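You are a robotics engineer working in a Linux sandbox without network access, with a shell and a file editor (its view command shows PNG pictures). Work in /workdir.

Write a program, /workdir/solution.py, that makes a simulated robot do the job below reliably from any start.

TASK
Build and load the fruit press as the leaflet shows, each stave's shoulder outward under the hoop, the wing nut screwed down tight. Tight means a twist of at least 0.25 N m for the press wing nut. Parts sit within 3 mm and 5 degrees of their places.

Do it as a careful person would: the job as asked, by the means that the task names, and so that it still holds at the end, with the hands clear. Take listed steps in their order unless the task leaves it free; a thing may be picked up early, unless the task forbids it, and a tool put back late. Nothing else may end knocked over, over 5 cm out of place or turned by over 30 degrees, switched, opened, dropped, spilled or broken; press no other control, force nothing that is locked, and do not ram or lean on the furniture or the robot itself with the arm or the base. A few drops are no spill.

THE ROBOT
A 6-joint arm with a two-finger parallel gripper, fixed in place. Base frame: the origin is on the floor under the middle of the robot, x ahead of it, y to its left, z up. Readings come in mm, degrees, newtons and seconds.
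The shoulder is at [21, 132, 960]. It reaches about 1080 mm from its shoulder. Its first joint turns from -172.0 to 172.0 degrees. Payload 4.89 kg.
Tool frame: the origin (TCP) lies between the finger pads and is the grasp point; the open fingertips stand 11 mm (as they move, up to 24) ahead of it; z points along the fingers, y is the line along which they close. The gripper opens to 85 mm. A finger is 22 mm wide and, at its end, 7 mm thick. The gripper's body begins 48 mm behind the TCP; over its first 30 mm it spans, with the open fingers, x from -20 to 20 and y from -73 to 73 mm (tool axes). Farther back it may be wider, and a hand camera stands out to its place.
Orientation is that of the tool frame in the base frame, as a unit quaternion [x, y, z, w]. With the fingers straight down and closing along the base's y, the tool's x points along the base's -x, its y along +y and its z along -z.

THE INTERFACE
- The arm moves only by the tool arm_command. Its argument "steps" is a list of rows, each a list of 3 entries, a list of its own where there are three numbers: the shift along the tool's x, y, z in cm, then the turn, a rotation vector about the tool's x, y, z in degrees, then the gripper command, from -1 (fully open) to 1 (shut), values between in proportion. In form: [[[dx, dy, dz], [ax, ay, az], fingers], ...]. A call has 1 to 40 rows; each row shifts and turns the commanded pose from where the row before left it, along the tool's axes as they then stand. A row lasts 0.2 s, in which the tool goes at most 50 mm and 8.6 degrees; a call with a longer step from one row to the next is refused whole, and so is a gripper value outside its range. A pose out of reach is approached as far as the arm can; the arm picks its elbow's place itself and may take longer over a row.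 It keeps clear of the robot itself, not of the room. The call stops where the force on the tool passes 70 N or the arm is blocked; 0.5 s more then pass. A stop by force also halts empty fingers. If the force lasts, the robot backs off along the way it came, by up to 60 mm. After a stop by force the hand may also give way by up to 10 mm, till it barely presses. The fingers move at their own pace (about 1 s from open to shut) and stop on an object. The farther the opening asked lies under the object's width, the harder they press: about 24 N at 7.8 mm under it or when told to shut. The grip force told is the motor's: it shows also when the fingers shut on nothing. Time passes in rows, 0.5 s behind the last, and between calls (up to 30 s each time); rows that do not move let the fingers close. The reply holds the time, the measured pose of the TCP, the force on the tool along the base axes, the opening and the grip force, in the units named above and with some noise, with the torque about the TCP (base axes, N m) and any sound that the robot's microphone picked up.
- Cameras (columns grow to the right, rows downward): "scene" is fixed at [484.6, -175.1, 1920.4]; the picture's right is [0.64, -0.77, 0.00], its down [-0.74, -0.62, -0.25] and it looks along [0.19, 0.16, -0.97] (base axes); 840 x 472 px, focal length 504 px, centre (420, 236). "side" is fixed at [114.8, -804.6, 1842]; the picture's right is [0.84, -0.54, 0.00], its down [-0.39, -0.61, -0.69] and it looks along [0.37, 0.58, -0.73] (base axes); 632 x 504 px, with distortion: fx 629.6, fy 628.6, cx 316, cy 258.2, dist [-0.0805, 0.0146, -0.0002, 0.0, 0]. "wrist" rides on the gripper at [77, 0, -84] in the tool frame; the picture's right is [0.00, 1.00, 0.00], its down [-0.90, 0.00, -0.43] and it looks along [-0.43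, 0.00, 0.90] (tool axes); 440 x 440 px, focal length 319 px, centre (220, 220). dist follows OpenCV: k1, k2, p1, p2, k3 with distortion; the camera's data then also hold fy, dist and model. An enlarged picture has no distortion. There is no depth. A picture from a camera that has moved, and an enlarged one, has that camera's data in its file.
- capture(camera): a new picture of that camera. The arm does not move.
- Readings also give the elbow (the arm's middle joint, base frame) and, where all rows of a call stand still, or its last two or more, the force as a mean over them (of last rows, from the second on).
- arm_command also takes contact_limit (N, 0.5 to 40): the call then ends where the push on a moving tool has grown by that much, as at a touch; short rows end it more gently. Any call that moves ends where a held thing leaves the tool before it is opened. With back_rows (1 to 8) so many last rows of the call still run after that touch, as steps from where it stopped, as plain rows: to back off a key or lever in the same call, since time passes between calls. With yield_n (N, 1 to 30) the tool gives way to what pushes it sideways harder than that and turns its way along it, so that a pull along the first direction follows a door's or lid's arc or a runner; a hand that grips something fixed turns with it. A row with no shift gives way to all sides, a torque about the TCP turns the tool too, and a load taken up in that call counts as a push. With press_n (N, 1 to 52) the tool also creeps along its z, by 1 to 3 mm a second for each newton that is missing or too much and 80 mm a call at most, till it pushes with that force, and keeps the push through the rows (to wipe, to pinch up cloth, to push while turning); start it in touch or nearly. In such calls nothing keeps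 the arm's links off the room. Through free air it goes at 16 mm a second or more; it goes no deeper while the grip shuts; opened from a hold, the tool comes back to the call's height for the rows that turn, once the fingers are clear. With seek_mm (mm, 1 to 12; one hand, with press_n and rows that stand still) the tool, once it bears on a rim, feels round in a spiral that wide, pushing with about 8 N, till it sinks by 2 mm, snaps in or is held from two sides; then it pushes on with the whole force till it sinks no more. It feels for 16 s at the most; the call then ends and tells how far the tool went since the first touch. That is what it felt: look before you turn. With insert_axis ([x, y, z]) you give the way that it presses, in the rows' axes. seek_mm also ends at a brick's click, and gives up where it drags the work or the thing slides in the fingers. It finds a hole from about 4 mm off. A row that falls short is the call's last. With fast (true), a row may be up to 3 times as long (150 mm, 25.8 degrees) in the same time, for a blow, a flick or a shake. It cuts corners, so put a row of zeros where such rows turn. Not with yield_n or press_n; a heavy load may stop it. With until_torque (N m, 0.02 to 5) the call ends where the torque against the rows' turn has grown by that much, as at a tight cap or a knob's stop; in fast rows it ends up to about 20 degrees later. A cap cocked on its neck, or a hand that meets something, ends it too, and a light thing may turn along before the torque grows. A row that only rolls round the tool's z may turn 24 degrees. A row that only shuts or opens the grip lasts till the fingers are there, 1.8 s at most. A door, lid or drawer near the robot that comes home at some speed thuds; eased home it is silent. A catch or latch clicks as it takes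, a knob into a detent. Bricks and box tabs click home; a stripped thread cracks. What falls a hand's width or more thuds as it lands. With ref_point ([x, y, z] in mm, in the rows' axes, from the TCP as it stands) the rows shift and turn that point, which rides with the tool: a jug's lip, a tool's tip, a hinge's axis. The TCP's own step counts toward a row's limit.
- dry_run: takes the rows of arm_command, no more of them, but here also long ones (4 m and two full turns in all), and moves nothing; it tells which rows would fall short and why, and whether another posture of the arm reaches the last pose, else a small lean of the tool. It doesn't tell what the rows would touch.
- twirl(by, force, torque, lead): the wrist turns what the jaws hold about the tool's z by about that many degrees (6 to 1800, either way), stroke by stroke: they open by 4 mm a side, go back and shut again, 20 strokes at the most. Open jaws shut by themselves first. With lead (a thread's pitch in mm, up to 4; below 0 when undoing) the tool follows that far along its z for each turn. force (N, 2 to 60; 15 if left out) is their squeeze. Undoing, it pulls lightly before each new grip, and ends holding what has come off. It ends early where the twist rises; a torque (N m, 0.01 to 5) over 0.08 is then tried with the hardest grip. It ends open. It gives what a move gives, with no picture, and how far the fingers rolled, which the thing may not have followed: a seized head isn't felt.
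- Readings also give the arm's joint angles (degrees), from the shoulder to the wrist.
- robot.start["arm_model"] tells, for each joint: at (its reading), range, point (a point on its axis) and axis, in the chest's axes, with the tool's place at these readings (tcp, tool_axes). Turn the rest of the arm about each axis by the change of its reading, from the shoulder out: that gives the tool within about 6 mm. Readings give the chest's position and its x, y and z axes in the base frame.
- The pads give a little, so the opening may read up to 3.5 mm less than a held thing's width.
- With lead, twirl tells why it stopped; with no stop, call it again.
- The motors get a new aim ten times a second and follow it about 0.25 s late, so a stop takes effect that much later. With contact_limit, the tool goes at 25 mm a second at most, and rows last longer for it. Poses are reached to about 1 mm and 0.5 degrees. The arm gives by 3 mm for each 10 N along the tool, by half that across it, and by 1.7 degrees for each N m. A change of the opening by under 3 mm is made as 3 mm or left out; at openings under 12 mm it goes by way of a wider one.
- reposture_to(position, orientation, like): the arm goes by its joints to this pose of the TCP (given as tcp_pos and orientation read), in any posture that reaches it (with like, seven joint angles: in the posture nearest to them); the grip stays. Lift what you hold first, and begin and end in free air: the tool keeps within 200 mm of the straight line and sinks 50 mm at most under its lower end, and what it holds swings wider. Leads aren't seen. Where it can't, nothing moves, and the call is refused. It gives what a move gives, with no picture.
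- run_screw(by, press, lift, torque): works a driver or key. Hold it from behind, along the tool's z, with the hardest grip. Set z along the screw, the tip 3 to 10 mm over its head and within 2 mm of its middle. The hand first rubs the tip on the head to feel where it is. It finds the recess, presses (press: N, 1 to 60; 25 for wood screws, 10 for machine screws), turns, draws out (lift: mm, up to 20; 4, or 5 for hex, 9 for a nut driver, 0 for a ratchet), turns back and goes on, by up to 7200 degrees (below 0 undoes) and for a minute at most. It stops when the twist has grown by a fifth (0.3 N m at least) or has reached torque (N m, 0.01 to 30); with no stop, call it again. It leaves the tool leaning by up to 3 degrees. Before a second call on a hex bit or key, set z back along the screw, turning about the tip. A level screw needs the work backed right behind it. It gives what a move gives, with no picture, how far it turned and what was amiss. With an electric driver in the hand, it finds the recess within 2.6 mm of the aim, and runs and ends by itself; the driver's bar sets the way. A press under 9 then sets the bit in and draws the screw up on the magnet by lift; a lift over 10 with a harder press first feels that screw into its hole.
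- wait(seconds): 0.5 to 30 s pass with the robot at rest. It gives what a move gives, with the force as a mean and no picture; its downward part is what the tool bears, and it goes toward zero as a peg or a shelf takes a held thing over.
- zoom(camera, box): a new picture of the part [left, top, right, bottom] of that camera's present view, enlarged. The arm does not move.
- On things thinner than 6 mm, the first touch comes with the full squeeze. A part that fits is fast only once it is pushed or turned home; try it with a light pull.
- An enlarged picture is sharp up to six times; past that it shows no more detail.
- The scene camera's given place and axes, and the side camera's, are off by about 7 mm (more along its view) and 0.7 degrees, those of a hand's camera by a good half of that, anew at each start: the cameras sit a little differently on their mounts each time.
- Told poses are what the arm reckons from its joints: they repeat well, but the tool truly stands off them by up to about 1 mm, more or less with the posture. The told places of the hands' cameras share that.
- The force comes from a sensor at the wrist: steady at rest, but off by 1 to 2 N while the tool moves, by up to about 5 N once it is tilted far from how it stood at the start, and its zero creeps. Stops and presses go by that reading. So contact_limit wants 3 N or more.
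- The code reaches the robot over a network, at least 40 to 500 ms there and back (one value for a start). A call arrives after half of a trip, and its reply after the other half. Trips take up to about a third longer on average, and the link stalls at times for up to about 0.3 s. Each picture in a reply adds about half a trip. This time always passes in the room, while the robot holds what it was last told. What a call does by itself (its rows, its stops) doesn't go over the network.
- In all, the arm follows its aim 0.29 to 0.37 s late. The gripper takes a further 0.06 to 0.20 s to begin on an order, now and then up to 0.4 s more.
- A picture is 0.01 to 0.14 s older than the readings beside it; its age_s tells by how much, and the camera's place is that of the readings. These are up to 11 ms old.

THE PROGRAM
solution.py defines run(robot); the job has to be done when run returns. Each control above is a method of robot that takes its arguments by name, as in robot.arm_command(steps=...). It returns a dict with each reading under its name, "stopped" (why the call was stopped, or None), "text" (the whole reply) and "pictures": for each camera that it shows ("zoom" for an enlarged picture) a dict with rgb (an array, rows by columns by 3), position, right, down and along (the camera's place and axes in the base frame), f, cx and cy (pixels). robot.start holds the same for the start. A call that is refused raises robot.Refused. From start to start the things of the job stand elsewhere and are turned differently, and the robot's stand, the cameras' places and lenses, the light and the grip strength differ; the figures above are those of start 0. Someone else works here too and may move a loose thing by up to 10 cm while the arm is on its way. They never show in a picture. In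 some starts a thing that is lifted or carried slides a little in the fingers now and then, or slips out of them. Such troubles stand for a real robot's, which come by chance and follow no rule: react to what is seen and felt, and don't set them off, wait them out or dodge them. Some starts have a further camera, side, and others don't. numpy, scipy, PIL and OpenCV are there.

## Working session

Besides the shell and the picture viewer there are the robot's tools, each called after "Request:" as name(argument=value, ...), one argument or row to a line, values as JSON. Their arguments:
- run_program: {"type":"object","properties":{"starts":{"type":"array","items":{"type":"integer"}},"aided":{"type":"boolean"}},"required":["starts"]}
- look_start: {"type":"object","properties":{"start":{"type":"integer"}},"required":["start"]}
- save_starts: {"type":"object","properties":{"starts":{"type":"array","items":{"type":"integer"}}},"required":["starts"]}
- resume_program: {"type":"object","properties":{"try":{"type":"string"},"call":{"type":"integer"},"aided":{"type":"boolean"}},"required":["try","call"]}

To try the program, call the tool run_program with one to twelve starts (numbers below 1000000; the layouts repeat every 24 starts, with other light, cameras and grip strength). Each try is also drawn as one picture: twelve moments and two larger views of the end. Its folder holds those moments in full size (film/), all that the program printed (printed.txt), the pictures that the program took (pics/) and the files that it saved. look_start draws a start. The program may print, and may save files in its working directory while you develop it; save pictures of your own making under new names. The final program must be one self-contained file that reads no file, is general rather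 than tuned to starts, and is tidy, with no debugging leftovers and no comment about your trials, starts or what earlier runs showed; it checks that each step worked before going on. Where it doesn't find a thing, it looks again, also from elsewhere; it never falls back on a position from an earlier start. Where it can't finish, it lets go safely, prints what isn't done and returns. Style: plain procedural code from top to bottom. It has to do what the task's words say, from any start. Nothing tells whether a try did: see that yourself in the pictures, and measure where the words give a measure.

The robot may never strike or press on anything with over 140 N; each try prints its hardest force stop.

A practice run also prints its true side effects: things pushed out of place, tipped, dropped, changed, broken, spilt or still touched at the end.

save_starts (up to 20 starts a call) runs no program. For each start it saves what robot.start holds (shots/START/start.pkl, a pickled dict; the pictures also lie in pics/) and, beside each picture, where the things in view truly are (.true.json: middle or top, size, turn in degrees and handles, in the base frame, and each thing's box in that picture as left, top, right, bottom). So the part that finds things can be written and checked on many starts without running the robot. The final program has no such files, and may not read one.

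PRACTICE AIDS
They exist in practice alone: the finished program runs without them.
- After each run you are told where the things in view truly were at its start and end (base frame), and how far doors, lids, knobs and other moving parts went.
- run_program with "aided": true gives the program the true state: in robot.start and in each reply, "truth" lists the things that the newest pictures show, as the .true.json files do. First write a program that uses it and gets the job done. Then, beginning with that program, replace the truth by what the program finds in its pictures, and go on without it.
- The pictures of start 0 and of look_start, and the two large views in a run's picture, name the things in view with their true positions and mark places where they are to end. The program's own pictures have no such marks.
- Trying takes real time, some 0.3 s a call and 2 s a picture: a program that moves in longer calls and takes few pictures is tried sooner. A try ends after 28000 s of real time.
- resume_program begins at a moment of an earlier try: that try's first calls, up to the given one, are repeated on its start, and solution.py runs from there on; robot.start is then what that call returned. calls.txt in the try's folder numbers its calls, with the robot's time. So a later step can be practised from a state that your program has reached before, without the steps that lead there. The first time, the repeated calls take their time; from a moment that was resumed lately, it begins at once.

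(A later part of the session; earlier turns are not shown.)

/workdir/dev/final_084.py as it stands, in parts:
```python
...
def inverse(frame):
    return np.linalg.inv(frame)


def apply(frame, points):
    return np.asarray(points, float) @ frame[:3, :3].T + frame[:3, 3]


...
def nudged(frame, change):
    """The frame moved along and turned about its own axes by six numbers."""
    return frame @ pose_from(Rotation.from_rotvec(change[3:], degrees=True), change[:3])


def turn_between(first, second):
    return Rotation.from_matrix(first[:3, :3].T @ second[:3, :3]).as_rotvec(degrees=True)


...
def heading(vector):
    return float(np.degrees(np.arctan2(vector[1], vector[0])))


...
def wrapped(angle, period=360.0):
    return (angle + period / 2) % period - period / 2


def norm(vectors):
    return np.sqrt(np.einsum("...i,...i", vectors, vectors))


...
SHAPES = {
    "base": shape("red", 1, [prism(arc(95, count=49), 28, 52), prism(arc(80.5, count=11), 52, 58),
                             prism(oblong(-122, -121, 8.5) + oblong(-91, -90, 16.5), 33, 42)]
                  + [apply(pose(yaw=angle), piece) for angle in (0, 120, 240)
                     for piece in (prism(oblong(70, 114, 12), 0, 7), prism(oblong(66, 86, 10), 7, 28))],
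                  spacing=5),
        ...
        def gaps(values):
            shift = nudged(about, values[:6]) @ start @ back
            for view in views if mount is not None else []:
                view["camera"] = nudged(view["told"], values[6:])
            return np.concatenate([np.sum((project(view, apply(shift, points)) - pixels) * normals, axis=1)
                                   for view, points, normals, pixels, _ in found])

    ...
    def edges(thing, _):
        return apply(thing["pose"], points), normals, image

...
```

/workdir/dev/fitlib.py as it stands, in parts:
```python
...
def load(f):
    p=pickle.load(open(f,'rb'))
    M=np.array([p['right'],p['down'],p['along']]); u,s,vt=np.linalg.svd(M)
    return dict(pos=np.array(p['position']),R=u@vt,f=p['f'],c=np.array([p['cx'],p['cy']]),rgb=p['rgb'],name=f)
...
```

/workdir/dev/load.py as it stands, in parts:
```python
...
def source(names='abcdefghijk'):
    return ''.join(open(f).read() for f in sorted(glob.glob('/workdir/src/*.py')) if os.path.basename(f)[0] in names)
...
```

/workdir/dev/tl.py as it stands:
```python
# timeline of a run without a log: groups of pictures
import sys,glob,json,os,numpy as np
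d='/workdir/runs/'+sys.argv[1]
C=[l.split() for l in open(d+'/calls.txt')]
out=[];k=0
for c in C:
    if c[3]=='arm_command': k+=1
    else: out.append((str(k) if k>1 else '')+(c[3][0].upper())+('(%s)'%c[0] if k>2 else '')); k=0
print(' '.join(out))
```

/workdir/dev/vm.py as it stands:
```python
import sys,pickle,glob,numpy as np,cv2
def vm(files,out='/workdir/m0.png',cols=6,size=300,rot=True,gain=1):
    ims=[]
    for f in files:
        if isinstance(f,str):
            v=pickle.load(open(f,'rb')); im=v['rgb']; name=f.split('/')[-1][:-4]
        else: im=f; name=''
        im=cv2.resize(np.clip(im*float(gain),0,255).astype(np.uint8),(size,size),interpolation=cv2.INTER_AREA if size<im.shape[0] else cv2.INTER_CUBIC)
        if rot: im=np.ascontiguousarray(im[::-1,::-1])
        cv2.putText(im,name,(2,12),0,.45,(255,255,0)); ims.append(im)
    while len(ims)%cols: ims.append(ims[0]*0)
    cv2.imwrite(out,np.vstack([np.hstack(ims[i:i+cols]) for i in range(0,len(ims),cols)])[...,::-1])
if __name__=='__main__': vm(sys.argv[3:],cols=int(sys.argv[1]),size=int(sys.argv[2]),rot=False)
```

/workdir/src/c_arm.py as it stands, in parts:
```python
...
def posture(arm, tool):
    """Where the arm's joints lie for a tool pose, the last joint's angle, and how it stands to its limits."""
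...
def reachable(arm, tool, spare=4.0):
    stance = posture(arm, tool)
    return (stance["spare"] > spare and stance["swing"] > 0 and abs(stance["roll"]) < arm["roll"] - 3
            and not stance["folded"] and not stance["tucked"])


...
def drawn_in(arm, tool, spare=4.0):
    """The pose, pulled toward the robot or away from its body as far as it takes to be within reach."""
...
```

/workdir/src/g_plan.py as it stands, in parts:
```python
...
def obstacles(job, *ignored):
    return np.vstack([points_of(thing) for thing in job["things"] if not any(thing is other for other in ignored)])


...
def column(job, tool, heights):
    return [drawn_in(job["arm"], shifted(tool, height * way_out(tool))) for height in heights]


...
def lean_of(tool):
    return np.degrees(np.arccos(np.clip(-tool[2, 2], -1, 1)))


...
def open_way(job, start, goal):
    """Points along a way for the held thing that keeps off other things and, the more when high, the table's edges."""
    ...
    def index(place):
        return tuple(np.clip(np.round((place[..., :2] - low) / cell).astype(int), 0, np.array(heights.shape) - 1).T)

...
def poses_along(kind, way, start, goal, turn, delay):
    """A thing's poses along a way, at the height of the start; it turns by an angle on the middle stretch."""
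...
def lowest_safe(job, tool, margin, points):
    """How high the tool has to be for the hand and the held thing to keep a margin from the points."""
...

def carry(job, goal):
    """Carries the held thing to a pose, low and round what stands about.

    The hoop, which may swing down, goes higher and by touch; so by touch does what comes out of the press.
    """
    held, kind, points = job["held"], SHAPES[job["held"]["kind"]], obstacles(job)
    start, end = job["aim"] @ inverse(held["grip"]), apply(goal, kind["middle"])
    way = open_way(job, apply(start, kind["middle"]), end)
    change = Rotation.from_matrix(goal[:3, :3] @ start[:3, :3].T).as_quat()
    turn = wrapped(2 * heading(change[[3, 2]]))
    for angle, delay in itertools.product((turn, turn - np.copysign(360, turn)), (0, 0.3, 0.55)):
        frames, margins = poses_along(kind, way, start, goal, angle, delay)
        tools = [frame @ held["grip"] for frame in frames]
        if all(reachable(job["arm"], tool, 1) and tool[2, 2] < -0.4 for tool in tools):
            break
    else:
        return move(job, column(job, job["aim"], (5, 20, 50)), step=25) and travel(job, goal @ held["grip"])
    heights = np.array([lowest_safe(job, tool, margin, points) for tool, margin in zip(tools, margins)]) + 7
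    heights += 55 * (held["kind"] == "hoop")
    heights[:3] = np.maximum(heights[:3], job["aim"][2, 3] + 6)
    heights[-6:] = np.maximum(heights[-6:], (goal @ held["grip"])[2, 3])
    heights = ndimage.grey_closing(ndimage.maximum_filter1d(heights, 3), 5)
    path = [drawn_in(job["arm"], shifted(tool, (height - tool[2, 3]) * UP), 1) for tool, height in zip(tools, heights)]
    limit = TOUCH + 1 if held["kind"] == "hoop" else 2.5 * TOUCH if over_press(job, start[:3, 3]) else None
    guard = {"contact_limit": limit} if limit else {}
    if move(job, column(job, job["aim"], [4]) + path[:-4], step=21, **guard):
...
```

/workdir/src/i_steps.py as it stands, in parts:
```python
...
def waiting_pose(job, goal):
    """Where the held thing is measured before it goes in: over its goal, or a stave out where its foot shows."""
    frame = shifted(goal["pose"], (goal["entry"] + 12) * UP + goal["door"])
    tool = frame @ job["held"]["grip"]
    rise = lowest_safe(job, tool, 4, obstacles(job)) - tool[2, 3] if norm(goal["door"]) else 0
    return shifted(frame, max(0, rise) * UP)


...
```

```bash
cd /workdir; python - <<'E'
p='src/g_plan.py'; s=open(p).read()
old=s[s.index("def carry(job, goal):"):s.index("    heights = np.array([lowest_safe(job, tool, margin, points)")]
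new='''def carrying_path(job, goal):
    """The tool's poses on the held thing's way to a goal, with the margin to keep at each; None if there is no way.

    Of the ways to turn the thing, it takes the one that the arm's limits bend the least.
    """
    held, kind = job["held"], SHAPES[job["held"]["kind"]]
    start = job["aim"] @ inverse(held["grip"])
    way = open_way(job, apply(start, kind["middle"]), apply(goal, kind["middle"]))
    change = Rotation.from_matrix(goal[:3, :3] @ start[:3, :3].T).as_quat()
    turn, best, least = wrapped(2 * heading(change[[3, 2]])), None, 50.0
    for angle, delay in itertools.product((turn, turn - np.copysign(360, turn)), (0, 0.3, 0.55)):
        frames, margins = poses_along(kind, way, start, goal, angle, delay)
        wanted = [frame @ held["grip"] for frame in frames]
        tools = within_limits(job["arm"], wanted)
        bends = [norm(a[:3, 3] - b[:3, 3]) + norm(turn_between(a, b)) for a, b in zip(wanted, tools)]
        if max(bends) < least - 0.1 and bends[-1] < 4 and all(
                reachable(job["arm"], tool, 0) and tool[2, 2] < -0.4 for tool in tools):
            best, least = (tools, margins), max(bends)
    return best


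def carry(job, goal):
    """Carries the held thing to a pose, low and round what stands about.

    The hoop, which may swing down, goes higher and by touch; so by touch does what comes out of the press.
    """
    held, points, start = job["held"], obstacles(job), job["aim"] @ inverse(job["held"]["grip"])
    if not (found := carrying_path(job, goal)):
        return move(job, column(job, job["aim"], (5, 20, 50)), step=25) and travel(job, goal @ held["grip"])
    tools, margins = found
'''
s=s.replace(old,new); open(p,'w').write(s)
p='src/c_arm.py'; s=open(p).read()
s=s.rstrip('\n')+'''


def within_limits(arm, path):
    """The poses of a path, turned back and drawn in as far as the last joint and the reach demand."""
    rolls = np.unwrap([posture(arm, tool)["roll"] for tool in path], period=360)
    excess = rolls - rolls.clip(4 - arm["roll"], arm["roll"] - 4)
    return [drawn_in(arm, nudged(tool, [0, 0, 0, 0, 0, -angle]), 1) for tool, angle in zip(path, excess)]
'''
open(p,'w').write(s)
E
cat > dev/fallb2.py <<'E'
from load import *
from multiprocessing import Pool
from collections import Counter
import copy
NEW={}; OLD={}
exec(source(),NEW); exec(open('/workdir/dev/final_084.py').read(),OLD)
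D=pickle.load(open('carries.pkl','rb'))
def sim(G,job):
    job=copy.deepcopy(job); held=job['held']; kind=G['SHAPES'][held['kind']]
    job['aim']=job['tool']=held['tool']; goal=G['waiting_pose'](job,held['goal']); out=[job['aim']]; fl=[]
    def move(job,path,**k): out.extend(path); job['aim']=path[-1]; return True
    G['move']=move
    G.setdefault('_travel',G['travel'])
    def travel(job,g): fl.append(1); return G['_travel'](job,g)
    G['travel']=travel
    t=time.time(); G['carry'](job,goal); t=time.time()-t
    pts=G['obstacles'](job); norm=G['norm']
    ups=[];edges=[];gaps=[];L=[]
    for a,b in zip(out,out[1:]):
        for f in (G['blend'](a,b,.5),b):
            p=f@G['inverse'](held['grip']); m=G['apply'](p,kind['middle'])
            ups.append(G['apply'](p,kind['corners'])[:,2].min()-job['table']); edges.append(-(job['edges'][:,:2]@m[:2]+job['edges'][:,2]).max())
            gaps.append(G['clearance'](job,f,job['width'],G['around'](pts,f[:3,3],450),held))
    R=[G['posture'](job['arm'],f)['roll'] for f in out]
    return dict(fb=bool(fl),up=round(float(np.median(ups))),top=round(max(ups)),edge=round(min(edges)),gap=round(float(min(gaps[4:])),1),mid=round(float(min(gaps[8:-10] or [99])),1),roll=round(max(map(abs,R))),jump=round(float(abs(np.diff(R)).max())),unreach=sum(not G['reachable'](job['arm'],f,0) for f in out),t=round(t,1)),np.array(out)
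def one(i):
    name,job=D[i]; a,pa=sim(OLD,job); b,pb=sim(NEW,job)
    same=pa.shape==pb.shape and np.allclose(pa,pb,atol=1e-3)
    return i,name,job['held']['kind'],same,a,b
if __name__=='__main__':
    R=Pool(2).map(one,range(len(D)),chunksize=8); pickle.dump(R,open('fallb2.pkl','wb'))
    print(sum(r[3] for r in R),'same of',len(R),'fallback old',sum(r[4]['fb'] for r in R),'new',sum(r[5]['fb'] for r in R))
    for r in R:
        if not r[3] or r[5]['fb']: print(r[0],r[1][-28:],r[2],'\n    ',r[4],'\n    ',r[5])
E
cd dev; time timeout 570 python fallb2.py > fallb2.txt 2>&1; head -c 9000 fallb2.txt
```

```text
real	9m30.014s
user	0m1.711s
sys	0m0.082s
```

```bash
cd /workdir/dev; pkill -f fallb2.py; sed -i 's/R=Pool(2).map(one,range(len(D)),chunksize=8);/R=[]\n    for r in Pool(2).imap(one,range(len(D)),chunksize=2):\n        R.append(r); print(r[0],r[3],r[4]["t"],r[5]["t"],file=sys.stderr,flush=True)\n   /' fallb2.py; tail -8 fallb2.py; (OMP_NUM_THREADS=1 OPENBLAS_NUM_THREADS=1 nohup python fallb2.py > fallb2.txt 2> fallb2.err &); sleep 60; tail -5 fallb2.err
```

```text
if __name__=='__main__':
    R=[]
    for r in Pool(2).imap(one,range(len(D)),chunksize=2):
        R.append(r); print(r[0],r[3],r[4]["t"],r[5]["t"],file=sys.stderr,flush=True)
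    pickle.dump(R,open('fallb2.pkl','wb'))
    print(sum(r[3] for r in R),'same of',len(R),'fallback old',sum(r[4]['fb'] for r in R),'new',sum(r[5]['fb'] for r in R))
    for r in R:
        if not r[3] or r[5]['fb']: print(r[0],r[1][-28:],r[2],'\n    ',r[4],'\n    ',r[5])
37 True 0.7 0.7
38 True 0.2 0.3
39 True 2.1 2.1
40 True 0.1 0.2
41 True 2.5 2.4
```

View /workdir/m_203.png

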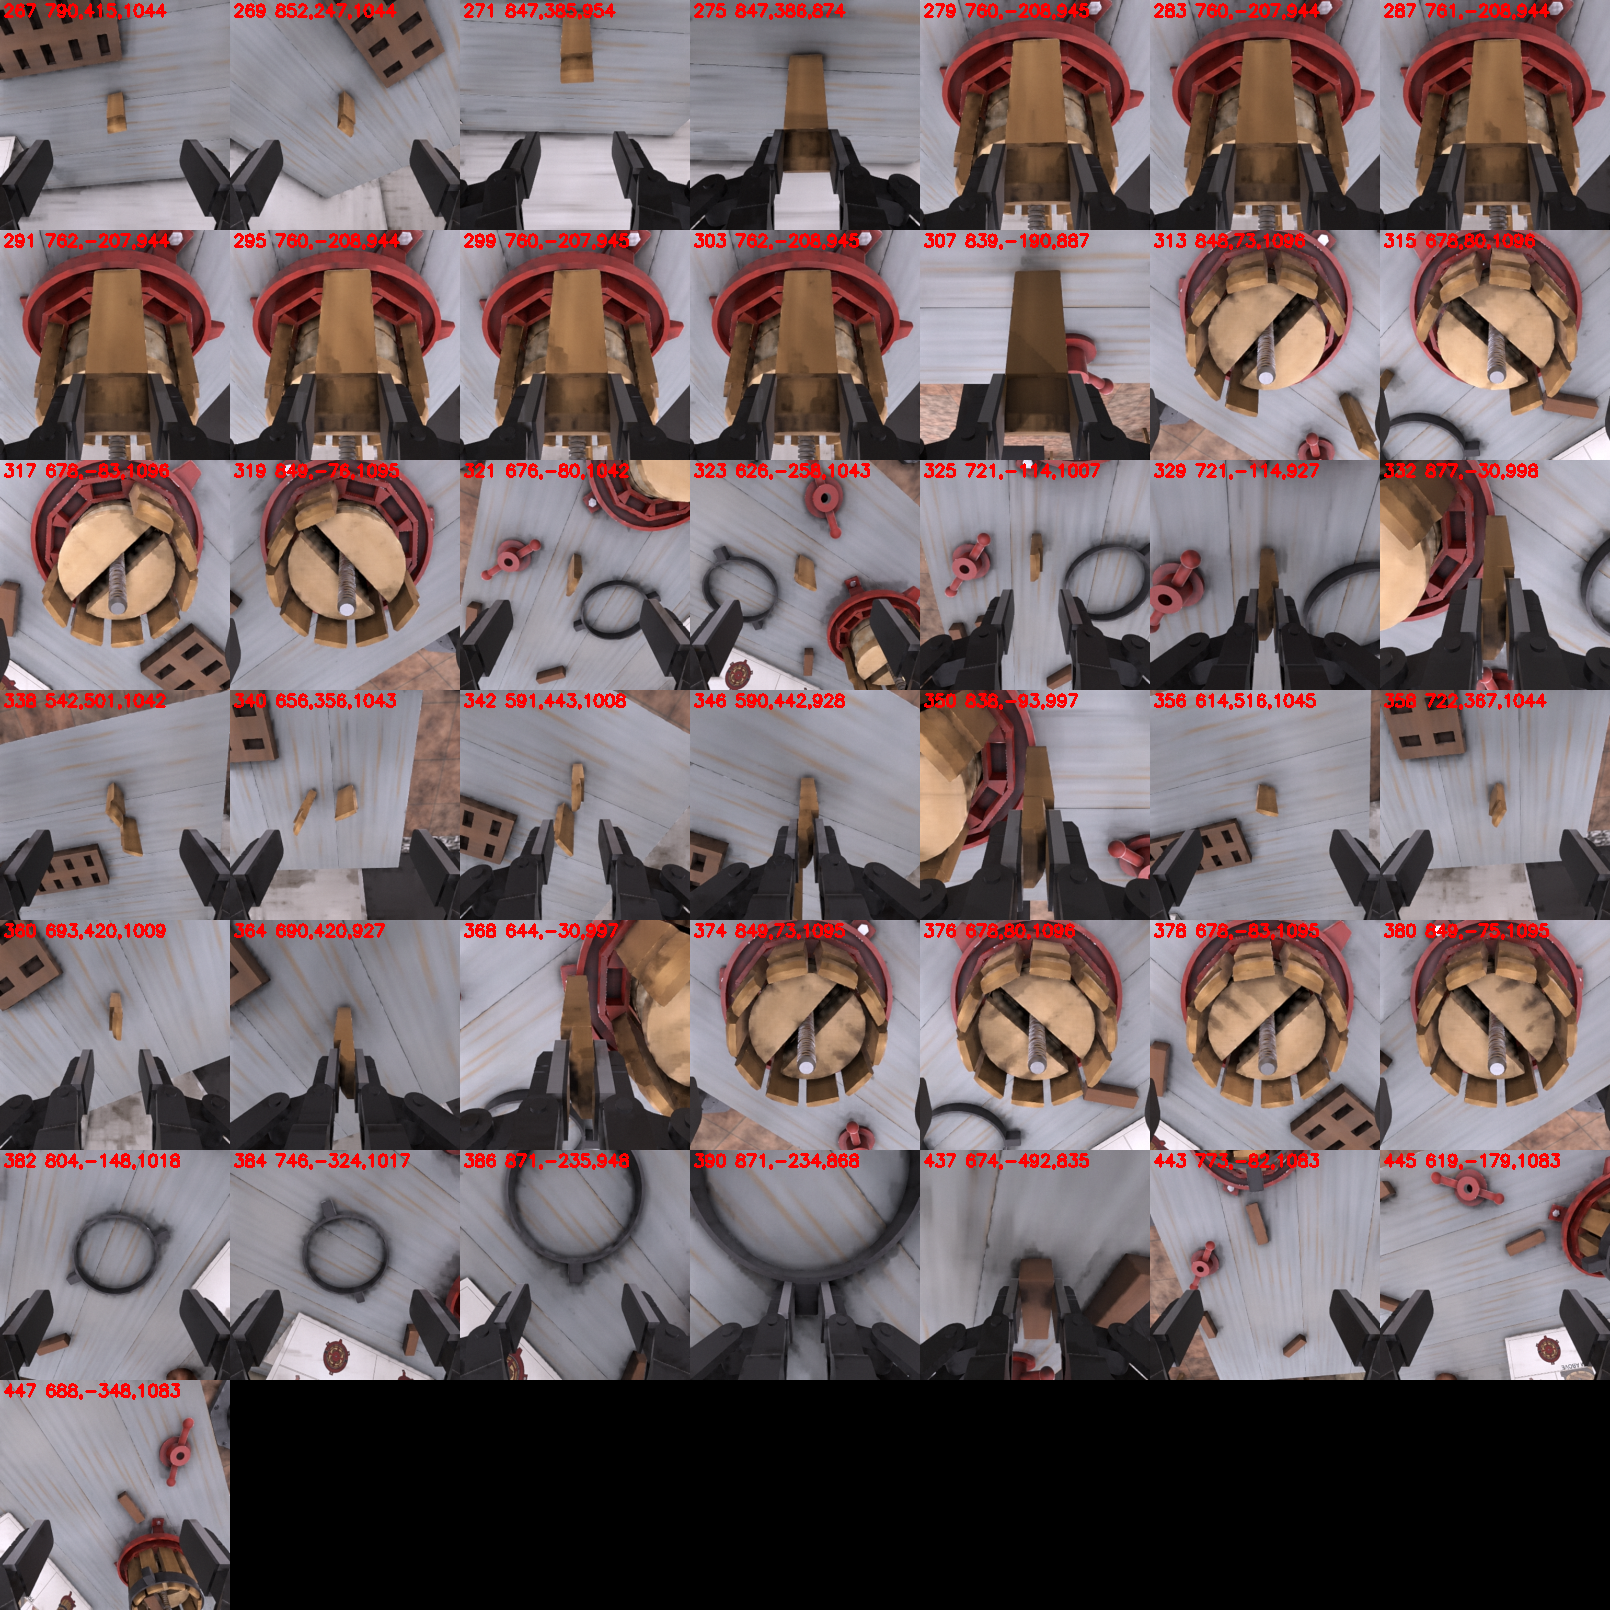

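```bash
cd /workdir; python dev/tl.py 084_start203 2>&1 | head -60; ls runs/084_start203; sed -n 270,315p runs/084_start203/calls.txt | cut -c1-220
```

```text
2C C C Z Z Z Z Z Z Z Z C C C C C C C C C C C C C C C 3C(57) 2Z 5Z(66) Z C C C 6C(81) C C C C 3C(93) 2Z 5Z(102) Z C C C 3C(114) 2Z 5Z(123) Z C C C 3C(135) 2Z 5Z(144) Z C C C 3C(156) 2Z 5C(165) C C 3C(173) 2Z 5C(182) C C 3C(190) 2Z 5C(199) C C 3C(207) 2Z 5C(216) C C 3C(224) 2Z 5C(233) C C 3C(241) 2Z 5C(250) C C 3C(258) 2Z 5C(267) C C 3C(275) 3Z(279) 3Z(283) 3Z(287) 3Z(291) 3Z(295) 3Z(299) 3Z(303) 3Z(307) 5Z(313) Z Z Z C C C 3C(329) 2Z 5C(338) C C 3C(346) 3Z(350) 5C(356) C C 3C(364) 3Z(368) 5Z(374) Z Z Z C C C 3C(390) 2Z 6Z(400) Z C C C 3C(412) 2Z 5Z(421) Z C C C C C 3C(437) 5C(443) C C C C C 3C(457) 2Z 5Z(466) Z C C C 3C(478) 3Z(482) 5Z(488) Z C C C 3C(500) 2Z 5Z(509) Z C C C 3C(521) 2Z
calls.txt
film
film.png
pics
printed.txt
solution.py
270 640.0 s arm_command
271 640.1 s capture
272 642.1 s arm_command
273 644.5 s arm_command
274 646.3 s arm_command
275 646.5 s capture
276 657.1 s arm_command
277 658.6 s arm_command
278 661.2 s arm_command
279 661.4 s zoom
280 664.0 s arm_command
281 666.4 s arm_command
282 668.4 s arm_command
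283 668.6 s zoom
284 670.9 s arm_command
285 673.4 s arm_command
286 675.7 s arm_command
287 675.8 s zoom
288 678.4 s arm_command
289 680.4 s arm_command
290 682.6 s arm_command
291 682.8 s zoom
292 685.1 s arm_command
293 687.1 s arm_command
294 689.0 s arm_command
295 689.1 s zoom
296 691.7 s arm_command
297 694.0 s arm_command
298 696.0 s arm_command
299 696.2 s zoom
300 698.7 s arm_command
301 701.2 s arm_command
302 703.3 s arm_command
303 703.5 s zoom
304 714.8 s arm_command
305 718.0 s arm_command
306 720.4 s arm_command
307 720.6 s zoom
308 721.9 s arm_command
309 724.3 s arm_command
310 725.8 s arm_command
311 728.2 s arm_command
312 731.6 s arm_command
313 731.8 s zoom
314 735.9 s arm_command
315 736.1 s zoom
```

```bash
cd /workdir/dev; for i in $(seq 56); do pgrep -f fallb2.py >/dev/null || break; sleep 10; done; tail -1 fallb2.err
```

```text
455 True 0.9 1.0
```

```bash
cd /workdir/dev; for i in $(seq 56); do pgrep -f "python fallb2.py" >/dev/null || break; sleep 10; done; tail -1 fallb2.err; head -c 25000 fallb2.txt | sed "s/'//g"
```

```text
455 True 0.9 1.0
```

```bash
cd /workdir/dev; ps aux | grep fallb2 | head; tail -2 fallb2.err; wc -c fallb2.txt; cd ..; cmp solution.py dev/final_084.py && echo "solution is final_084"; grep -n "def carrying_path\|def within_limits" src/*.py
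```

```text
agent    31902  0.0  0.0   4320  2688 ?        S    23:36   0:00 grep fallb2
724 True 0.7 0.9
725 True 0.6 0.6
0 fallb2.txt
solution is final_084
src/c_arm.py:137:def within_limits(arm, path):
src/g_plan.py:389:def carrying_path(job, goal):
```

```bash
cd /workdir/dev; for i in $(seq 50); do [ -s fallb2.txt ] && break; sleep 10; done; sleep 2; head -c 28000 fallb2.txt | sed "s/'//g"
```

```text
820 same of 867 fallback old 50 new 7
15 052_start73/v0300.pkl block 
     {fb: True, up: 207, top: 210, edge: 241, gap: 2.4, mid: 25.0, roll: 152, jump: 6, unreach: 0, t: 0.3} 
     {fb: False, up: 113, top: 176, edge: 241, gap: 2.4, mid: 17.2, roll: 154, jump: 7, unreach: 0, t: 1.1}
24 053_start81/v0103.pkl board 
     {fb: True, up: 187, top: 201, edge: 107, gap: 1.6, mid: 20.3, roll: 169, jump: 6, unreach: 0, t: 0.6} 
     {fb: False, up: 121, top: 187, edge: 107, gap: 1.6, mid: 16.4, roll: 171, jump: 7, unreach: 0, t: 1.4}
35 053_start81/v0392.pkl stave 
     {fb: True, up: 109, top: 117, edge: 135, gap: 10.8, mid: 25.0, roll: 155, jump: 6, unreach: 0, t: 0.2} 
     {fb: False, up: 42, top: 49, edge: 135, gap: 17.5, mid: 17.5, roll: 165, jump: 7, unreach: 0, t: 1.4}
40 053_start81/v0591.pkl stave 
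     {fb: True, up: 52, top: 118, edge: 126, gap: 25.0, mid: 25.0, roll: 169, jump: 7, unreach: 7, t: 0.1} 
     {fb: True, up: 52, top: 118, edge: 126, gap: 25.0, mid: 25.0, roll: 169, jump: 7, unreach: 7, t: 0.2}
45 053_start81/v0725.pkl hoop 
     {fb: False, up: 95, top: 127, edge: 135, gap: 22.1, mid: 25.0, roll: 172, jump: 5, unreach: 0, t: 1.8} 
     {fb: False, up: 95, top: 128, edge: 135, gap: 22.2, mid: 25.0, roll: 171, jump: 5, unreach: 0, t: 1.7}
55 053_start82/v0190.pkl board 
     {fb: True, up: 206, top: 219, edge: 73, gap: 1.6, mid: 25.0, roll: 169, jump: 6, unreach: 0, t: 0.6} 
     {fb: False, up: 105, top: 200, edge: 69, gap: 1.6, mid: 22.0, roll: 171, jump: 6, unreach: 0, t: 1.0}
71 053_start82/v0756.pkl block 
     {fb: True, up: 207, top: 210, edge: 225, gap: 2.5, mid: 25.0, roll: 94, jump: 6, unreach: 0, t: 0.3} 
     {fb: False, up: 96, top: 173, edge: 241, gap: 2.5, mid: 15.3, roll: 96, jump: 6, unreach: 0, t: 1.2}
72 053_start82/v0833.pkl block 
     {fb: True, up: 208, top: 210, edge: 222, gap: 2.2, mid: 25.0, roll: 94, jump: 6, unreach: 0, t: 0.3} 
     {fb: False, up: 94, top: 172, edge: 241, gap: 2.5, mid: 15.5, roll: 96, jump: 7, unreach: 0, t: 1.2}
75 053_start83/v0148.pkl pulp bundle 
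     {fb: True, up: 192, top: 197, edge: 60, gap: 1.8, mid: 18.3, roll: 76, jump: 6, unreach: 0, t: 0.4} 
     {fb: False, up: 40, top: 178, edge: -3, gap: 1.8, mid: 15.9, roll: 81, jump: 2, unreach: 0, t: 2.1}
86 053_start83/v0482.pkl stave 
     {fb: True, up: 49, top: 116, edge: 160, gap: 10.7, mid: 23.7, roll: 52, jump: 12, unreach: 6, t: 0.1} 
     {fb: True, up: 49, top: 116, edge: 160, gap: 10.7, mid: 23.7, roll: 52, jump: 12, unreach: 6, t: 0.2}
91 053_start83/v0581.pkl stave 
     {fb: True, up: 34, top: 79, edge: 143, gap: 25.0, mid: 25.0, roll: 87, jump: 7, unreach: 3, t: 0.1} 
     {fb: True, up: 34, top: 79, edge: 143, gap: 25.0, mid: 25.0, roll: 87, jump: 7, unreach: 3, t: 0.2}
112 053_start84/v0446.pkl stave 
     {fb: True, up: 48, top: 117, edge: 140, gap: -0.0, mid: 23.9, roll: 3, jump: 2, unreach: 1, t: 0.1} 
     {fb: True, up: 48, top: 117, edge: 140, gap: -0.0, mid: 23.9, roll: 3, jump: 2, unreach: 1, t: 0.3}
148 053_start87/v0060.pkl pulp bundle 
     {fb: True, up: 186, top: 197, edge: 164, gap: 1.9, mid: 16.9, roll: 170, jump: 6, unreach: 0, t: 0.5} 
     {fb: False, up: 119, top: 178, edge: 164, gap: 2.0, mid: 13.9, roll: 171, jump: 7, unreach: 0, t: 1.6}
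150 053_start87/v0110.pkl board 
     {fb: True, up: 139, top: 140, edge: 85, gap: 21.5, mid: 24.7, roll: 55, jump: 6, unreach: 0, t: 0.2} 
     {fb: False, up: 33, top: 125, edge: 80, gap: 7.2, mid: 7.2, roll: 56, jump: 5, unreach: 0, t: 0.5}
154 053_start87/v0190.pkl stave 
     {fb: True, up: 65, top: 70, edge: 220, gap: 16.8, mid: 22.0, roll: 173, jump: 3, unreach: 2, t: 0.1} 
     {fb: False, up: 70, top: 70, edge: 220, gap: 11.7, mid: 11.7, roll: 173, jump: 3, unreach: 1, t: 0.5}
156 053_start87/v0224.pkl stave 
     {fb: True, up: 69, top: 70, edge: 264, gap: 16.8, mid: 25.0, roll: 102, jump: 7, unreach: 0, t: 0.1} 
     {fb: False, up: 11, top: 70, edge: 264, gap: 16.8, mid: 17.6, roll: 102, jump: 8, unreach: 0, t: 1.0}
203 061_start102/v0134.pkl board 
     {fb: True, up: 188, top: 200, edge: 128, gap: 1.6, mid: 21.8, roll: 170, jump: 6, unreach: 0, t: 0.5} 
     {fb: False, up: 12, top: 187, edge: 128, gap: 1.6, mid: 16.0, roll: 171, jump: 7, unreach: 0, t: 1.6}
232 061_start103/v0267.pkl stave 
     {fb: True, up: 210, top: 210, edge: 165, gap: 16.8, mid: 25.0, roll: 169, jump: 8, unreach: 0, t: 0.5} 
     {fb: False, up: 7, top: 70, edge: 161, gap: 16.8, mid: 22.0, roll: 171, jump: 6, unreach: 0, t: 2.2}
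255 061_start104/v0328.pkl stave 
     {fb: True, up: 210, top: 210, edge: 165, gap: 16.8, mid: 25.0, roll: 171, jump: 5, unreach: 0, t: 0.4} 
     {fb: False, up: 26, top: 70, edge: 162, gap: 16.5, mid: 16.5, roll: 171, jump: 2, unreach: 0, t: 2.5}
266 061_start105/v0103.pkl board 
     {fb: True, up: 187, top: 200, edge: 106, gap: 1.6, mid: 19.9, roll: 169, jump: 6, unreach: 0, t: 0.5} 
     {fb: False, up: 121, top: 187, edge: 106, gap: 1.6, mid: 15.9, roll: 171, jump: 7, unreach: 0, t: 1.2}
272 061_start105/v0245.pkl stave 
     {fb: True, up: 130, top: 130, edge: 220, gap: 16.8, mid: 17.7, roll: 172, jump: 7, unreach: 6, t: 0.2} 
     {fb: False, up: 7, top: 70, edge: 220, gap: 16.5, mid: 16.9, roll: 172, jump: 7, unreach: 1, t: 1.6}
277 061_start105/v0335.pkl stave 
     {fb: True, up: 208, top: 210, edge: 165, gap: 16.8, mid: 25.0, roll: 170, jump: 8, unreach: 0, t: 0.5} 
     {fb: False, up: 7, top: 70, edge: 50, gap: 16.1, mid: 16.1, roll: 171, jump: 4, unreach: 0, t: 1.6}
288 061_start106/v0139.pkl board 
     {fb: True, up: 205, top: 219, edge: 117, gap: 1.6, mid: 25.0, roll: 169, jump: 6, unreach: 0, t: 0.5} 
     {fb: False, up: 121, top: 200, edge: 78, gap: 1.6, mid: 22.0, roll: 171, jump: 7, unreach: 0, t: 1.1}
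335 061_start96/v0213.pkl stave 
     {fb: True, up: 70, top: 70, edge: 86, gap: 16.8, mid: 24.5, roll: 172, jump: 6, unreach: 2, t: 0.2} 
     {fb: False, up: 7, top: 70, edge: 86, gap: 16.6, mid: 25.0, roll: 172, jump: 6, unreach: 1, t: 1.3}
347 061_start96/v0499.pkl block 
     {fb: True, up: 212, top: 212, edge: 76, gap: 3.3, mid: 25.0, roll: 167, jump: 1, unreach: 0, t: 0.3} 
     {fb: False, up: 7, top: 167, edge: 76, gap: 3.3, mid: 19.1, roll: 171, jump: 1, unreach: 0, t: 2.7}
361 061_start97/v0297.pkl stave 
     {fb: False, up: 7, top: 70, edge: 50, gap: 16.8, mid: 24.4, roll: 171, jump: 8, unreach: 0, t: 1.8} 
     {fb: False, up: 7, top: 70, edge: 50, gap: 16.8, mid: 24.4, roll: 171, jump: 8, unreach: 0, t: 1.9}
414 062_start109/v0142.pkl pulp bundle 
     {fb: True, up: 207, top: 220, edge: 115, gap: 15.9, mid: 25.0, roll: 89, jump: 4, unreach: 1, t: 0.3} 
     {fb: True, up: 207, top: 220, edge: 115, gap: 15.9, mid: 25.0, roll: 89, jump: 4, unreach: 1, t: 0.7}
433 062_start110/v0536.pkl block 
     {fb: True, up: 206, top: 210, edge: 231, gap: 1.7, mid: 25.0, roll: 48, jump: 8, unreach: 0, t: 0.2} 
     {fb: False, up: 163, top: 175, edge: 241, gap: 1.7, mid: 15.3, roll: 48, jump: 6, unreach: 0, t: 1.2}
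437 062_start111/v0060.pkl pulp bundle 
     {fb: True, up: 187, top: 198, edge: 165, gap: 2.0, mid: 17.2, roll: 170, jump: 6, unreach: 0, t: 0.5} 
     {fb: False, up: 113, top: 125, edge: 165, gap: 2.0, mid: 13.9, roll: 171, jump: 7, unreach: 0, t: 1.5}
439 062_start111/v0110.pkl board 
     {fb: True, up: 139, top: 140, edge: 75, gap: 22.0, mid: 25.0, roll: 54, jump: 5, unreach: 0, t: 0.2} 
     {fb: False, up: 33, top: 125, edge: 75, gap: 19.1, mid: 19.1, roll: 56, jump: 5, unreach: 0, t: 0.4}
442 062_start111/v0168.pkl board 
     {fb: True, up: 151, top: 160, edge: 74, gap: 1.6, mid: 1.6, roll: 170, jump: 5, unreach: 0, t: 0.3} 
     {fb: False, up: 98, top: 187, edge: 74, gap: 1.6, mid: 16.5, roll: 171, jump: 6, unreach: 0, t: 1.0}
443 062_start111/v0197.pkl stave 
     {fb: True, up: 65, top: 70, edge: 220, gap: 16.8, mid: 21.3, roll: 173, jump: 3, unreach: 2, t: 0.1} 
     {fb: False, up: 70, top: 70, edge: 220, gap: 11.6, mid: 11.6, roll: 173, jump: 4, unreach: 1, t: 0.4}
445 062_start111/v0231.pkl stave 
     {fb: True, up: 69, top: 70, edge: 263, gap: 16.8, mid: 25.0, roll: 103, jump: 7, unreach: 0, t: 0.1} 
     {fb: False, up: 11, top: 70, edge: 263, gap: 16.8, mid: 17.8, roll: 103, jump: 8, unreach: 0, t: 1.1}
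463 062_start120/v0169.pkl board 
     {fb: True, up: 118, top: 120, edge: 126, gap: 1.6, mid: 1.6, roll: 169, jump: 4, unreach: 0, t: 0.2} 
     {fb: False, up: 46, top: 187, edge: 124, gap: 1.6, mid: 15.9, roll: 171, jump: 3, unreach: 0, t: 1.3}
471 062_start120/v0370.pkl stave 
     {fb: True, up: 70, top: 70, edge: 87, gap: 16.8, mid: 24.2, roll: 172, jump: 6, unreach: 2, t: 0.2} 
     {fb: False, up: 7, top: 70, edge: 87, gap: 16.6, mid: 25.0, roll: 172, jump: 6, unreach: 1, t: 1.2}
482 062_start120/v0604.pkl block 
     {fb: True, up: 212, top: 212, edge: 75, gap: 3.3, mid: 25.0, roll: 167, jump: 1, unreach: 0, t: 0.3} 
     {fb: False, up: 7, top: 167, edge: 75, gap: 3.3, mid: 19.2, roll: 171, jump: 1, unreach: 0, t: 2.6}
488 062_start121/v0141.pkl board 
     {fb: True, up: 186, top: 199, edge: 75, gap: 1.6, mid: 20.6, roll: 156, jump: 5, unreach: 0, t: 0.5} 
     {fb: False, up: 49, top: 200, edge: 75, gap: 1.6, mid: 6.1, roll: 160, jump: 5, unreach: 0, t: 1.2}
550 062_start123/v0487.pkl block 
     {fb: True, up: 212, top: 212, edge: 162, gap: 3.3, mid: 25.0, roll: 170, jump: 1, unreach: 0, t: 0.2} 
     {fb: False, up: 7, top: 167, edge: 160, gap: 3.3, mid: 17.9, roll: 171, jump: 1, unreach: 0, t: 2.4}
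554 062_start124/v0135.pkl board 
     {fb: True, up: 200, top: 200, edge: 146, gap: 1.6, mid: 22.0, roll: 17, jump: 3, unreach: 0, t: 0.3} 
     {fb: False, up: 49, top: 200, edge: 146, gap: 1.6, mid: 13.2, roll: 17, jump: 1, unreach: 0, t: 1.5}
559 062_start124/v0264.pkl stave 
     {fb: False, up: 70, top: 70, edge: 169, gap: 16.8, mid: 22.3, roll: 171, jump: 6, unreach: 0, t: 0.6} 
     {fb: False, up: 70, top: 70, edge: 169, gap: 16.8, mid: 22.3, roll: 171, jump: 6, unreach: 0, t: 0.7}
574 062_start125/v0109.pkl pulp bundle 
     {fb: True, up: 135, top: 141, edge: 80, gap: 7.4, mid: 25.0, roll: 22, jump: 1, unreach: 7, t: 0.2} 
     {fb: True, up: 135, top: 141, edge: 80, gap: 7.4, mid: 25.0, roll: 22, jump: 1, unreach: 7, t: 0.3}
587 062_start125/v0480.pkl stave 
     {fb: True, up: 77, top: 116, edge: 140, gap: 10.4, mid: 25.0, roll: 134, jump: 6, unreach: 0, t: 0.1} 
     {fb: True, up: 77, top: 116, edge: 140, gap: 10.4, mid: 25.0, roll: 134, jump: 6, unreach: 0, t: 0.3}
607 071_start126/v0060.pkl pulp bundle 
     {fb: False, up: 106, top: 200, edge: 153, gap: 2.0, mid: 22.0, roll: 171, jump: 1, unreach: 0, t: 0.6} 
     {fb: False, up: 106, top: 200, edge: 153, gap: 2.0, mid: 22.0, roll: 171, jump: 1, unreach: 0, t: 0.7}
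641 071_start127/v0422.pkl stave 
     {fb: True, up: 210, top: 210, edge: 165, gap: 16.8, mid: 25.0, roll: 168, jump: 8, unreach: 0, t: 0.5} 
     {fb: False, up: 7, top: 70, edge: 161, gap: 16.8, mid: 22.0, roll: 171, jump: 6, unreach: 0, t: 2.3}
676 071_start129/v0131.pkl board 
     {fb: True, up: 186, top: 200, edge: 106, gap: 1.6, mid: 19.5, roll: 169, jump: 6, unreach: 0, t: 0.6} 
     {fb: False, up: 121, top: 187, edge: 106, gap: 1.6, mid: 16.1, roll: 171, jump: 7, unreach: 0, t: 1.4}
682 071_start129/v0353.pkl stave 
     {fb: True, up: 69, top: 70, edge: 220, gap: 16.8, mid: 25.0, roll: 173, jump: 6, unreach: 2, t: 0.2} 
     {fb: False, up: 47, top: 70, edge: 220, gap: 16.8, mid: 21.2, roll: 173, jump: 7, unreach: 1, t: 1.2}
701 071_start130/v0148.pkl board 
     {fb: True, up: 186, top: 200, edge: 73, gap: 1.6, mid: 15.3, roll: 169, jump: 6, unreach: 0, t: 0.4} 
     {fb: False, up: 105, top: 200, edge: 68, gap: 1.6, mid: 22.0, roll: 171, jump: 6, unreach: 0, t: 0.9}
721 071_start131/v0104.pkl pulp bundle 
     {fb: True, up: 187, top: 196, edge: 137, gap: 1.9, mid: 18.3, roll: 170, jump: 6, unreach: 0, t: 0.4} 
     {fb: False, up: 115, top: 178, edge: 137, gap: 2.0, mid: 17.9, roll: 171, jump: 7, unreach: 0, t: 1.1}
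801 071_start135/v0060.pkl pulp bundle 
     {fb: True, up: 186, top: 197, edge: 164, gap: 1.9, mid: 17.1, roll: 170, jump: 6, unreach: 0, t: 0.6} 
     {fb: False, up: 118, top: 178, edge: 164, gap: 1.9, mid: 16.3, roll: 171, jump: 7, unreach: 0, t: 1.7}
803 071_start135/v0110.pkl board 
     {fb: True, up: 138, top: 139, edge: 76, gap: 21.7, mid: 24.7, roll: 54, jump: 6, unreach: 0, t: 0.2} 
     {fb: False, up: 33, top: 125, edge: 76, gap: 8.9, mid: 8.9, roll: 56, jump: 5, unreach: 0, t: 0.5}
806 071_start135/v0168.pkl board 
     {fb: True, up: 135, top: 139, edge: 75, gap: 1.6, mid: 1.6, roll: 170, jump: 5, unreach: 0, t: 0.2} 
     {fb: False, up: 90, top: 187, edge: 75, gap: 1.6, mid: 16.4, roll: 171, jump: 6, unreach: 0, t: 1.3}
807 071_start135/v0189.pkl stave 
     {fb: True, up: 65, top: 70, edge: 220, gap: 16.8, mid: 21.7, roll: 173, jump: 3, unreach: 2, t: 0.1} 
     {fb: False, up: 70, top: 70, edge: 220, gap: 11.9, mid: 11.9, roll: 173, jump: 4, unreach: 1, t: 0.5}
809 071_start135/v0223.pkl stave 
     {fb: True, up: 69, top: 70, edge: 263, gap: 16.8, mid: 25.0, roll: 102, jump: 7, unreach: 0, t: 0.1} 
     {fb: False, up: 11, top: 70, edge: 263, gap: 16.8, mid: 18.0, roll: 102, jump: 8, unreach: 0, t: 1.1}
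860 083_start164/v0122.pkl pulp bundle 
     {fb: True, up: 136, top: 138, edge: 122, gap: 2.0, mid: 2.0, roll: 170, jump: 5, unreach: 0, t: 0.2} 
     {fb: False, up: 125, top: 178, edge: 121, gap: 2.0, mid: 21.0, roll: 171, jump: 6, unreach: 0, t: 0.9}
```

```bash
cd /workdir/dev; cat > why2.py <<'E'
from load import *
exec(source())
D=pickle.load(open('carries.pkl','rb'))
for i in map(int,sys.argv[1:]):
    name,job=D[i]; held=job['held']; kind=SHAPES[held['kind']]
    job['aim']=job['tool']=held['tool']; goal=waiting_pose(job,held['goal'])
    start=job['aim']@inverse(held['grip']); way=open_way(job,apply(start,kind['middle']),apply(goal,kind['middle']))
    print(i,name,held['kind'],'lean %.0f'%lean_of(job['aim']),'axis',job['arm']['axis'],'press',job['press'][:3,3],'from',way[0],'to',way[-1])
    change = Rotation.from_matrix(goal[:3, :3] @ start[:3, :3].T).as_quat(); turn=wrapped(2 * heading(change[[3, 2]]))
    for angle, delay in itertools.product((turn, turn - np.copysign(360, turn)), (0, 0.3, 0.55)):
        frames, margins = poses_along(kind, way, start, goal, angle, delay)
        wanted = [frame @ held["grip"] for frame in frames]; tools = within_limits(job["arm"], wanted)
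        bends = [norm(a[:3, 3] - b[:3, 3]) + norm(turn_between(a, b)) for a, b in zip(wanted, tools)]
        print('   %.0f %.2f bend max %.0f end %.0f'%(angle,delay,max(bends),bends[-1]),'unreach',sum(not reachable(job['arm'],t,0) for t in tools),'tuck',sum(posture(job['arm'],t)['tucked'] for t in tools),'lean',sum(t[2,2]>=-.4 for t in tools))
    f=carrying_path(job,goal)
    if f:
        for t in f[0][::2]:
            m=apply(t@inverse(held['grip']),kind['middle']); s=posture(job['arm'],t)
            k=norm(way-m[:2]).argmin()
            print('     ',m.round(),'edge %.0f'%-(job['edges'][:,:2]@m[:2]+job['edges'][:,2]).max(),'way edge %.0f'%-(job['edges'][:,:2]@way[k]+job['edges'][:,2]).max(),'spare %.0f swing %.0f'%(s['spare'],s['swing']))
E
python why2.py 75 414 574 587 277
```

```text
75 053_start83/v0148.pkl pulp bundle lean 15 axis [ 60.    -0.19 959.9 ] press [760.     0.55 781.78] from [599.88 585.75] to [760.   -28.96]
   45 0.00 bend max 18 end 0 unreach 0 tuck 0 lean 0
   45 0.30 bend max 24 end 0 unreach 0 tuck 0 lean 0
   45 0.55 bend max 26 end 0 unreach 0 tuck 0 lean 0
   -315 0.00 bend max 178 end 178 unreach 0 tuck 0 lean 0
   -315 0.30 bend max 178 end 178 unreach 0 tuck 0 lean 0
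   -315 0.55 bend max 178 end 178 unreach 0 tuck 0 lean 0
      [600. 586. 769.] edge 60 way edge 60 spare 125 swing 154
      [599. 612. 769.] edge 59 way edge 58 spare 108 swing 157
      [586. 643. 769.] edge 37 way edge 35 spare 95 swing 161
      [580. 682. 769.] edge -2 way edge -2 spare 70 swing 167
      [580. 646. 769.] edge 35 way edge 35 spare 95 swing 162
      [580. 606. 769.] edge 40 way edge 59 spare 121 swing 156
      [580. 566. 769.] edge 40 way edge 60 spare 147 swing 151
      [580. 526. 769.] edge 40 way edge 40 spare 171 swing 146
      [580. 486. 769.] edge 40 way edge 40 spare 194 swing 141
      [580. 446. 769.] edge 40 way edge 40 spare 215 swing 136
      [580. 406. 769.] edge 40 way edge 40 spare 235 swing 132
      [580. 366. 769.] edge 40 way edge 40 spare 253 swing 127
      [580. 326. 769.] edge 40 way edge 40 spare 269 swing 123
      [580. 286. 769.] edge 40 way edge 40 spare 283 swing 118
      [580. 246. 769.] edge 40 way edge 40 spare 296 swing 114
      [580. 206. 769.] edge 40 way edge 40 spare 306 swing 110
      [580. 166. 769.] edge 40 way edge 40 spare 313 swing 106
      [580. 127. 769.] edge 40 way edge 40 spare 319 swing 102
      [580.  87. 769.] edge 40 way edge 40 spare 322 swing 98
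      [580.  47. 769.] edge 40 way edge 40 spare 322 swing 94
      [580.   7. 769.] edge 40 way edge 40 spare 320 swing 91
      [580. -33. 769.] edge 40 way edge 40 spare 316 swing 87
      [580. -73. 769.] edge 40 way edge 40 spare 309 swing 84
      [ 580. -113.  769.] edge 40 way edge 40 spare 300 swing 81
      [ 580. -153.  769.] edge 40 way edge 40 spare 289 swing 78
      [ 580. -193.  769.] edge 40 way edge 40 spare 276 swing 76
      [ 580. -233.  769.] edge 40 way edge 40 spare 260 swing 74
      [ 580. -273.  769.] edge 40 way edge 40 spare 243 swing 72
      [ 580. -313.  769.] edge 40 way edge 40 spare 224 swing 71
      [ 580. -353.  769.] edge 40 way edge 40 spare 204 swing 70
      [ 580. -393.  769.] edge 40 way edge 40 spare 182 swing 70
      [ 580. -433.  769.] edge 40 way edge 40 spare 159 swing 70
      [ 580. -472.  769.] edge 40 way edge 40 spare 135 swing 71
      [ 580. -512.  769.] edge 40 way edge 40 spare 109 swing 72
      [ 580. -552.  769.] edge 40 way edge 40 spare 83 swing 73
      [ 580. -592.  769.] edge 40 way edge 60 spare 55 swing 76
      [ 580. -632.  769.] edge 40 way edge 40 spare 27 swing 81
      [ 578. -670.  769.] edge 5 way edge -0 spare 2 swing 91
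      [ 578. -671.  769.] edge 4 way edge -0 spare 2 swing 91
      [ 586. -634.  769.] edge 40 way edge 40 spare 24 swing 82
      [ 611. -604.  769.] edge 71 way edge 70 spare 29 swing 83
      [ 639. -575.  769.] edge 99 way edge 99 spare 29 swing 86
      [ 659. -541.  769.] edge 119 way edge 118 spare 35 swing 87
      [ 679. -507.  769.] edge 139 way edge 141 spare 42 swing 88
      [ 706. -478.  769.] edge 166 way edge 170 spare 36 swing 92
      [ 733. -448.  769.] edge 193 way edge 196 spare 30 swing 96
      [ 749. -412.  769.] edge 209 way edge 209 spare 34 swing 98
      [ 759. -373.  769.] edge 219 way edge 218 spare 44 swing 98
      [ 760. -334.  769.] edge 220 way edge 220 spare 60 swing 97
      [ 760. -294.  769.] edge 220 way edge 220 spare 75 swing 97
      [ 760. -254.  769.] edge 220 way edge 220 spare 89 swing 98
      [ 760. -214.  769.] edge 220 way edge 220 spare 101 swing 99
      [ 760. -174.  769.] edge 220 way edge 220 spare 111 swing 100
      [ 760. -134.  769.] edge 220 way edge 220 spare 119 swing 102
      [760. -94. 769.] edge 220 way edge 220 spare 124 swing 104
      [760. -65. 769.] edge 220 way edge 220 spare 127 swing 106
      [760. -47. 769.] edge 220 way edge 220 spare 129 swing 107
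      [760. -29. 769.] edge 220 way edge 220 spare 129 swing 109
414 062_start109/v0142.pkl pulp bundle lean 0 axis [ 60.    -0.18 960.  ] press [ 659.05 -101.58  781.49] from [ 665.29 -273.57] to [554.05  83.42]
   -2 0.00 bend max 256 end 256 unreach 0 tuck 0 lean 0
   -2 0.30 bend max 256 end 256 unreach 0 tuck 0 lean 0
   -2 0.55 bend max 256 end 256 unreach 0 tuck 0 lean 0
   358 0.00 bend max 361 end 361 unreach 0 tuck 0 lean 0
   358 0.30 bend max 361 end 361 unreach 0 tuck 0 lean 0
   358 0.55 bend max 361 end 361 unreach 0 tuck 0 lean 0
574 062_start125/v0109.pkl pulp bundle lean 26 axis [ 59.9   -0.09 960.2 ] press [ 659.8  -100.85  783.57] from [786.29 -71.11] to [519.8  224.15]
   48 0.00 bend max 0 end 0 unreach 9 tuck 9 lean 0
   48 0.30 bend max 0 end 0 unreach 8 tuck 8 lean 0
   48 0.55 bend max 0 end 0 unreach 7 tuck 7 lean 0
   -312 0.00 bend max 180 end 172 unreach 7 tuck 7 lean 0
   -312 0.30 bend max 180 end 172 unreach 7 tuck 7 lean 0
   -312 0.55 bend max 180 end 172 unreach 7 tuck 7 lean 0
587 062_start125/v0480.pkl stave lean 30 axis [ 59.9   -0.09 960.2 ] press [ 659.8  -100.85  783.57] from [791.76  32.18] to [579.8  179.15]
   -28 0.00 bend max 88 end 88 unreach 0 tuck 0 lean 0
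   -28 0.30 bend max 88 end 88 unreach 0 tuck 0 lean 0
   -28 0.55 bend max 88 end 88 unreach 0 tuck 0 lean 0
   332 0.00 bend max 143 end 143 unreach 0 tuck 0 lean 0
   332 0.30 bend max 143 end 143 unreach 0 tuck 0 lean 0
   332 0.55 bend max 143 end 143 unreach 0 tuck 0 lean 0
277 061_start105/v0335.pkl stave lean 30 axis [ 59.9   -0.02 960.2 ] press [759.6  -49.32 781.99] from [919.6  444.29] to [ 704.38 -125.35]
   69 0.00 bend max 2 end 0 unreach 0 tuck 0 lean 0
   69 0.30 bend max 2 end 0 unreach 0 tuck 0 lean 0
   69 0.55 bend max 2 end 0 unreach 0 tuck 0 lean 0
   -291 0.00 bend max 19 end 19 unreach 0 tuck 0 lean 0
   -291 0.30 bend max 19 end 19 unreach 0 tuck 0 lean 0
   -291 0.55 bend max 19 end 19 unreach 0 tuck 0 lean 0
      [920. 444. 791.] edge 181 way edge 181 spare 33 swing 150
      [894. 437. 791.] edge 189 way edge 190 spare 60 swing 145
      [861. 436. 791.] edge 190 way edge 190 spare 89 swing 140
      [821. 436. 791.] edge 190 way edge 190 spare 119 swing 137
      [782. 435. 791.] edge 190 way edge 191 spare 150 swing 134
      [746. 420. 791.] edge 205 way edge 202 spare 183 swing 130
      [717. 392. 791.] edge 178 way edge 181 spare 213 swing 125
      [700. 357. 791.] edge 161 way edge 161 spare 233 swing 121
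      [700. 318. 791.] edge 160 way edge 160 spare 237 swing 117
      [700. 278. 791.] edge 160 way edge 160 spare 238 swing 113
      [700. 238. 791.] edge 160 way edge 160 spare 236 swing 109
      [691. 200. 791.] edge 151 way edge 148 spare 240 swing 105
      [667. 168. 791.] edge 127 way edge 126 spare 257 swing 101
      [659. 130. 791.] edge 119 way edge 118 spare 257 swing 98
      [648.  92. 791.] edge 108 way edge 110 spare 258 swing 94
      [629.  57. 791.] edge 90 way edge 88 spare 266 swing 91
      [604.  26. 791.] edge 65 way edge 64 spare 279 swing 87
      [591. -11. 791.] edge 51 way edge 50 spare 279 swing 84
      [590. -50. 791.] edge 50 way edge 50 spare 266 swing 82
      [594. -89. 791.] edge 54 way edge 56 spare 247 swing 80
      [ 617. -121.  791.] edge 77 way edge 80 spare 212 swing 82
      [ 647. -147.  791.] edge 107 way edge 110 spare 173 swing 85
      [ 674. -146.  791.] edge 134 way edge 130 spare 146 swing 89
      [ 689. -136.  791.] edge 150 way edge 139 spare 134 swing 91
      [ 704. -125.  791.] edge 165 way edge 165 spare 123 swing 94
```

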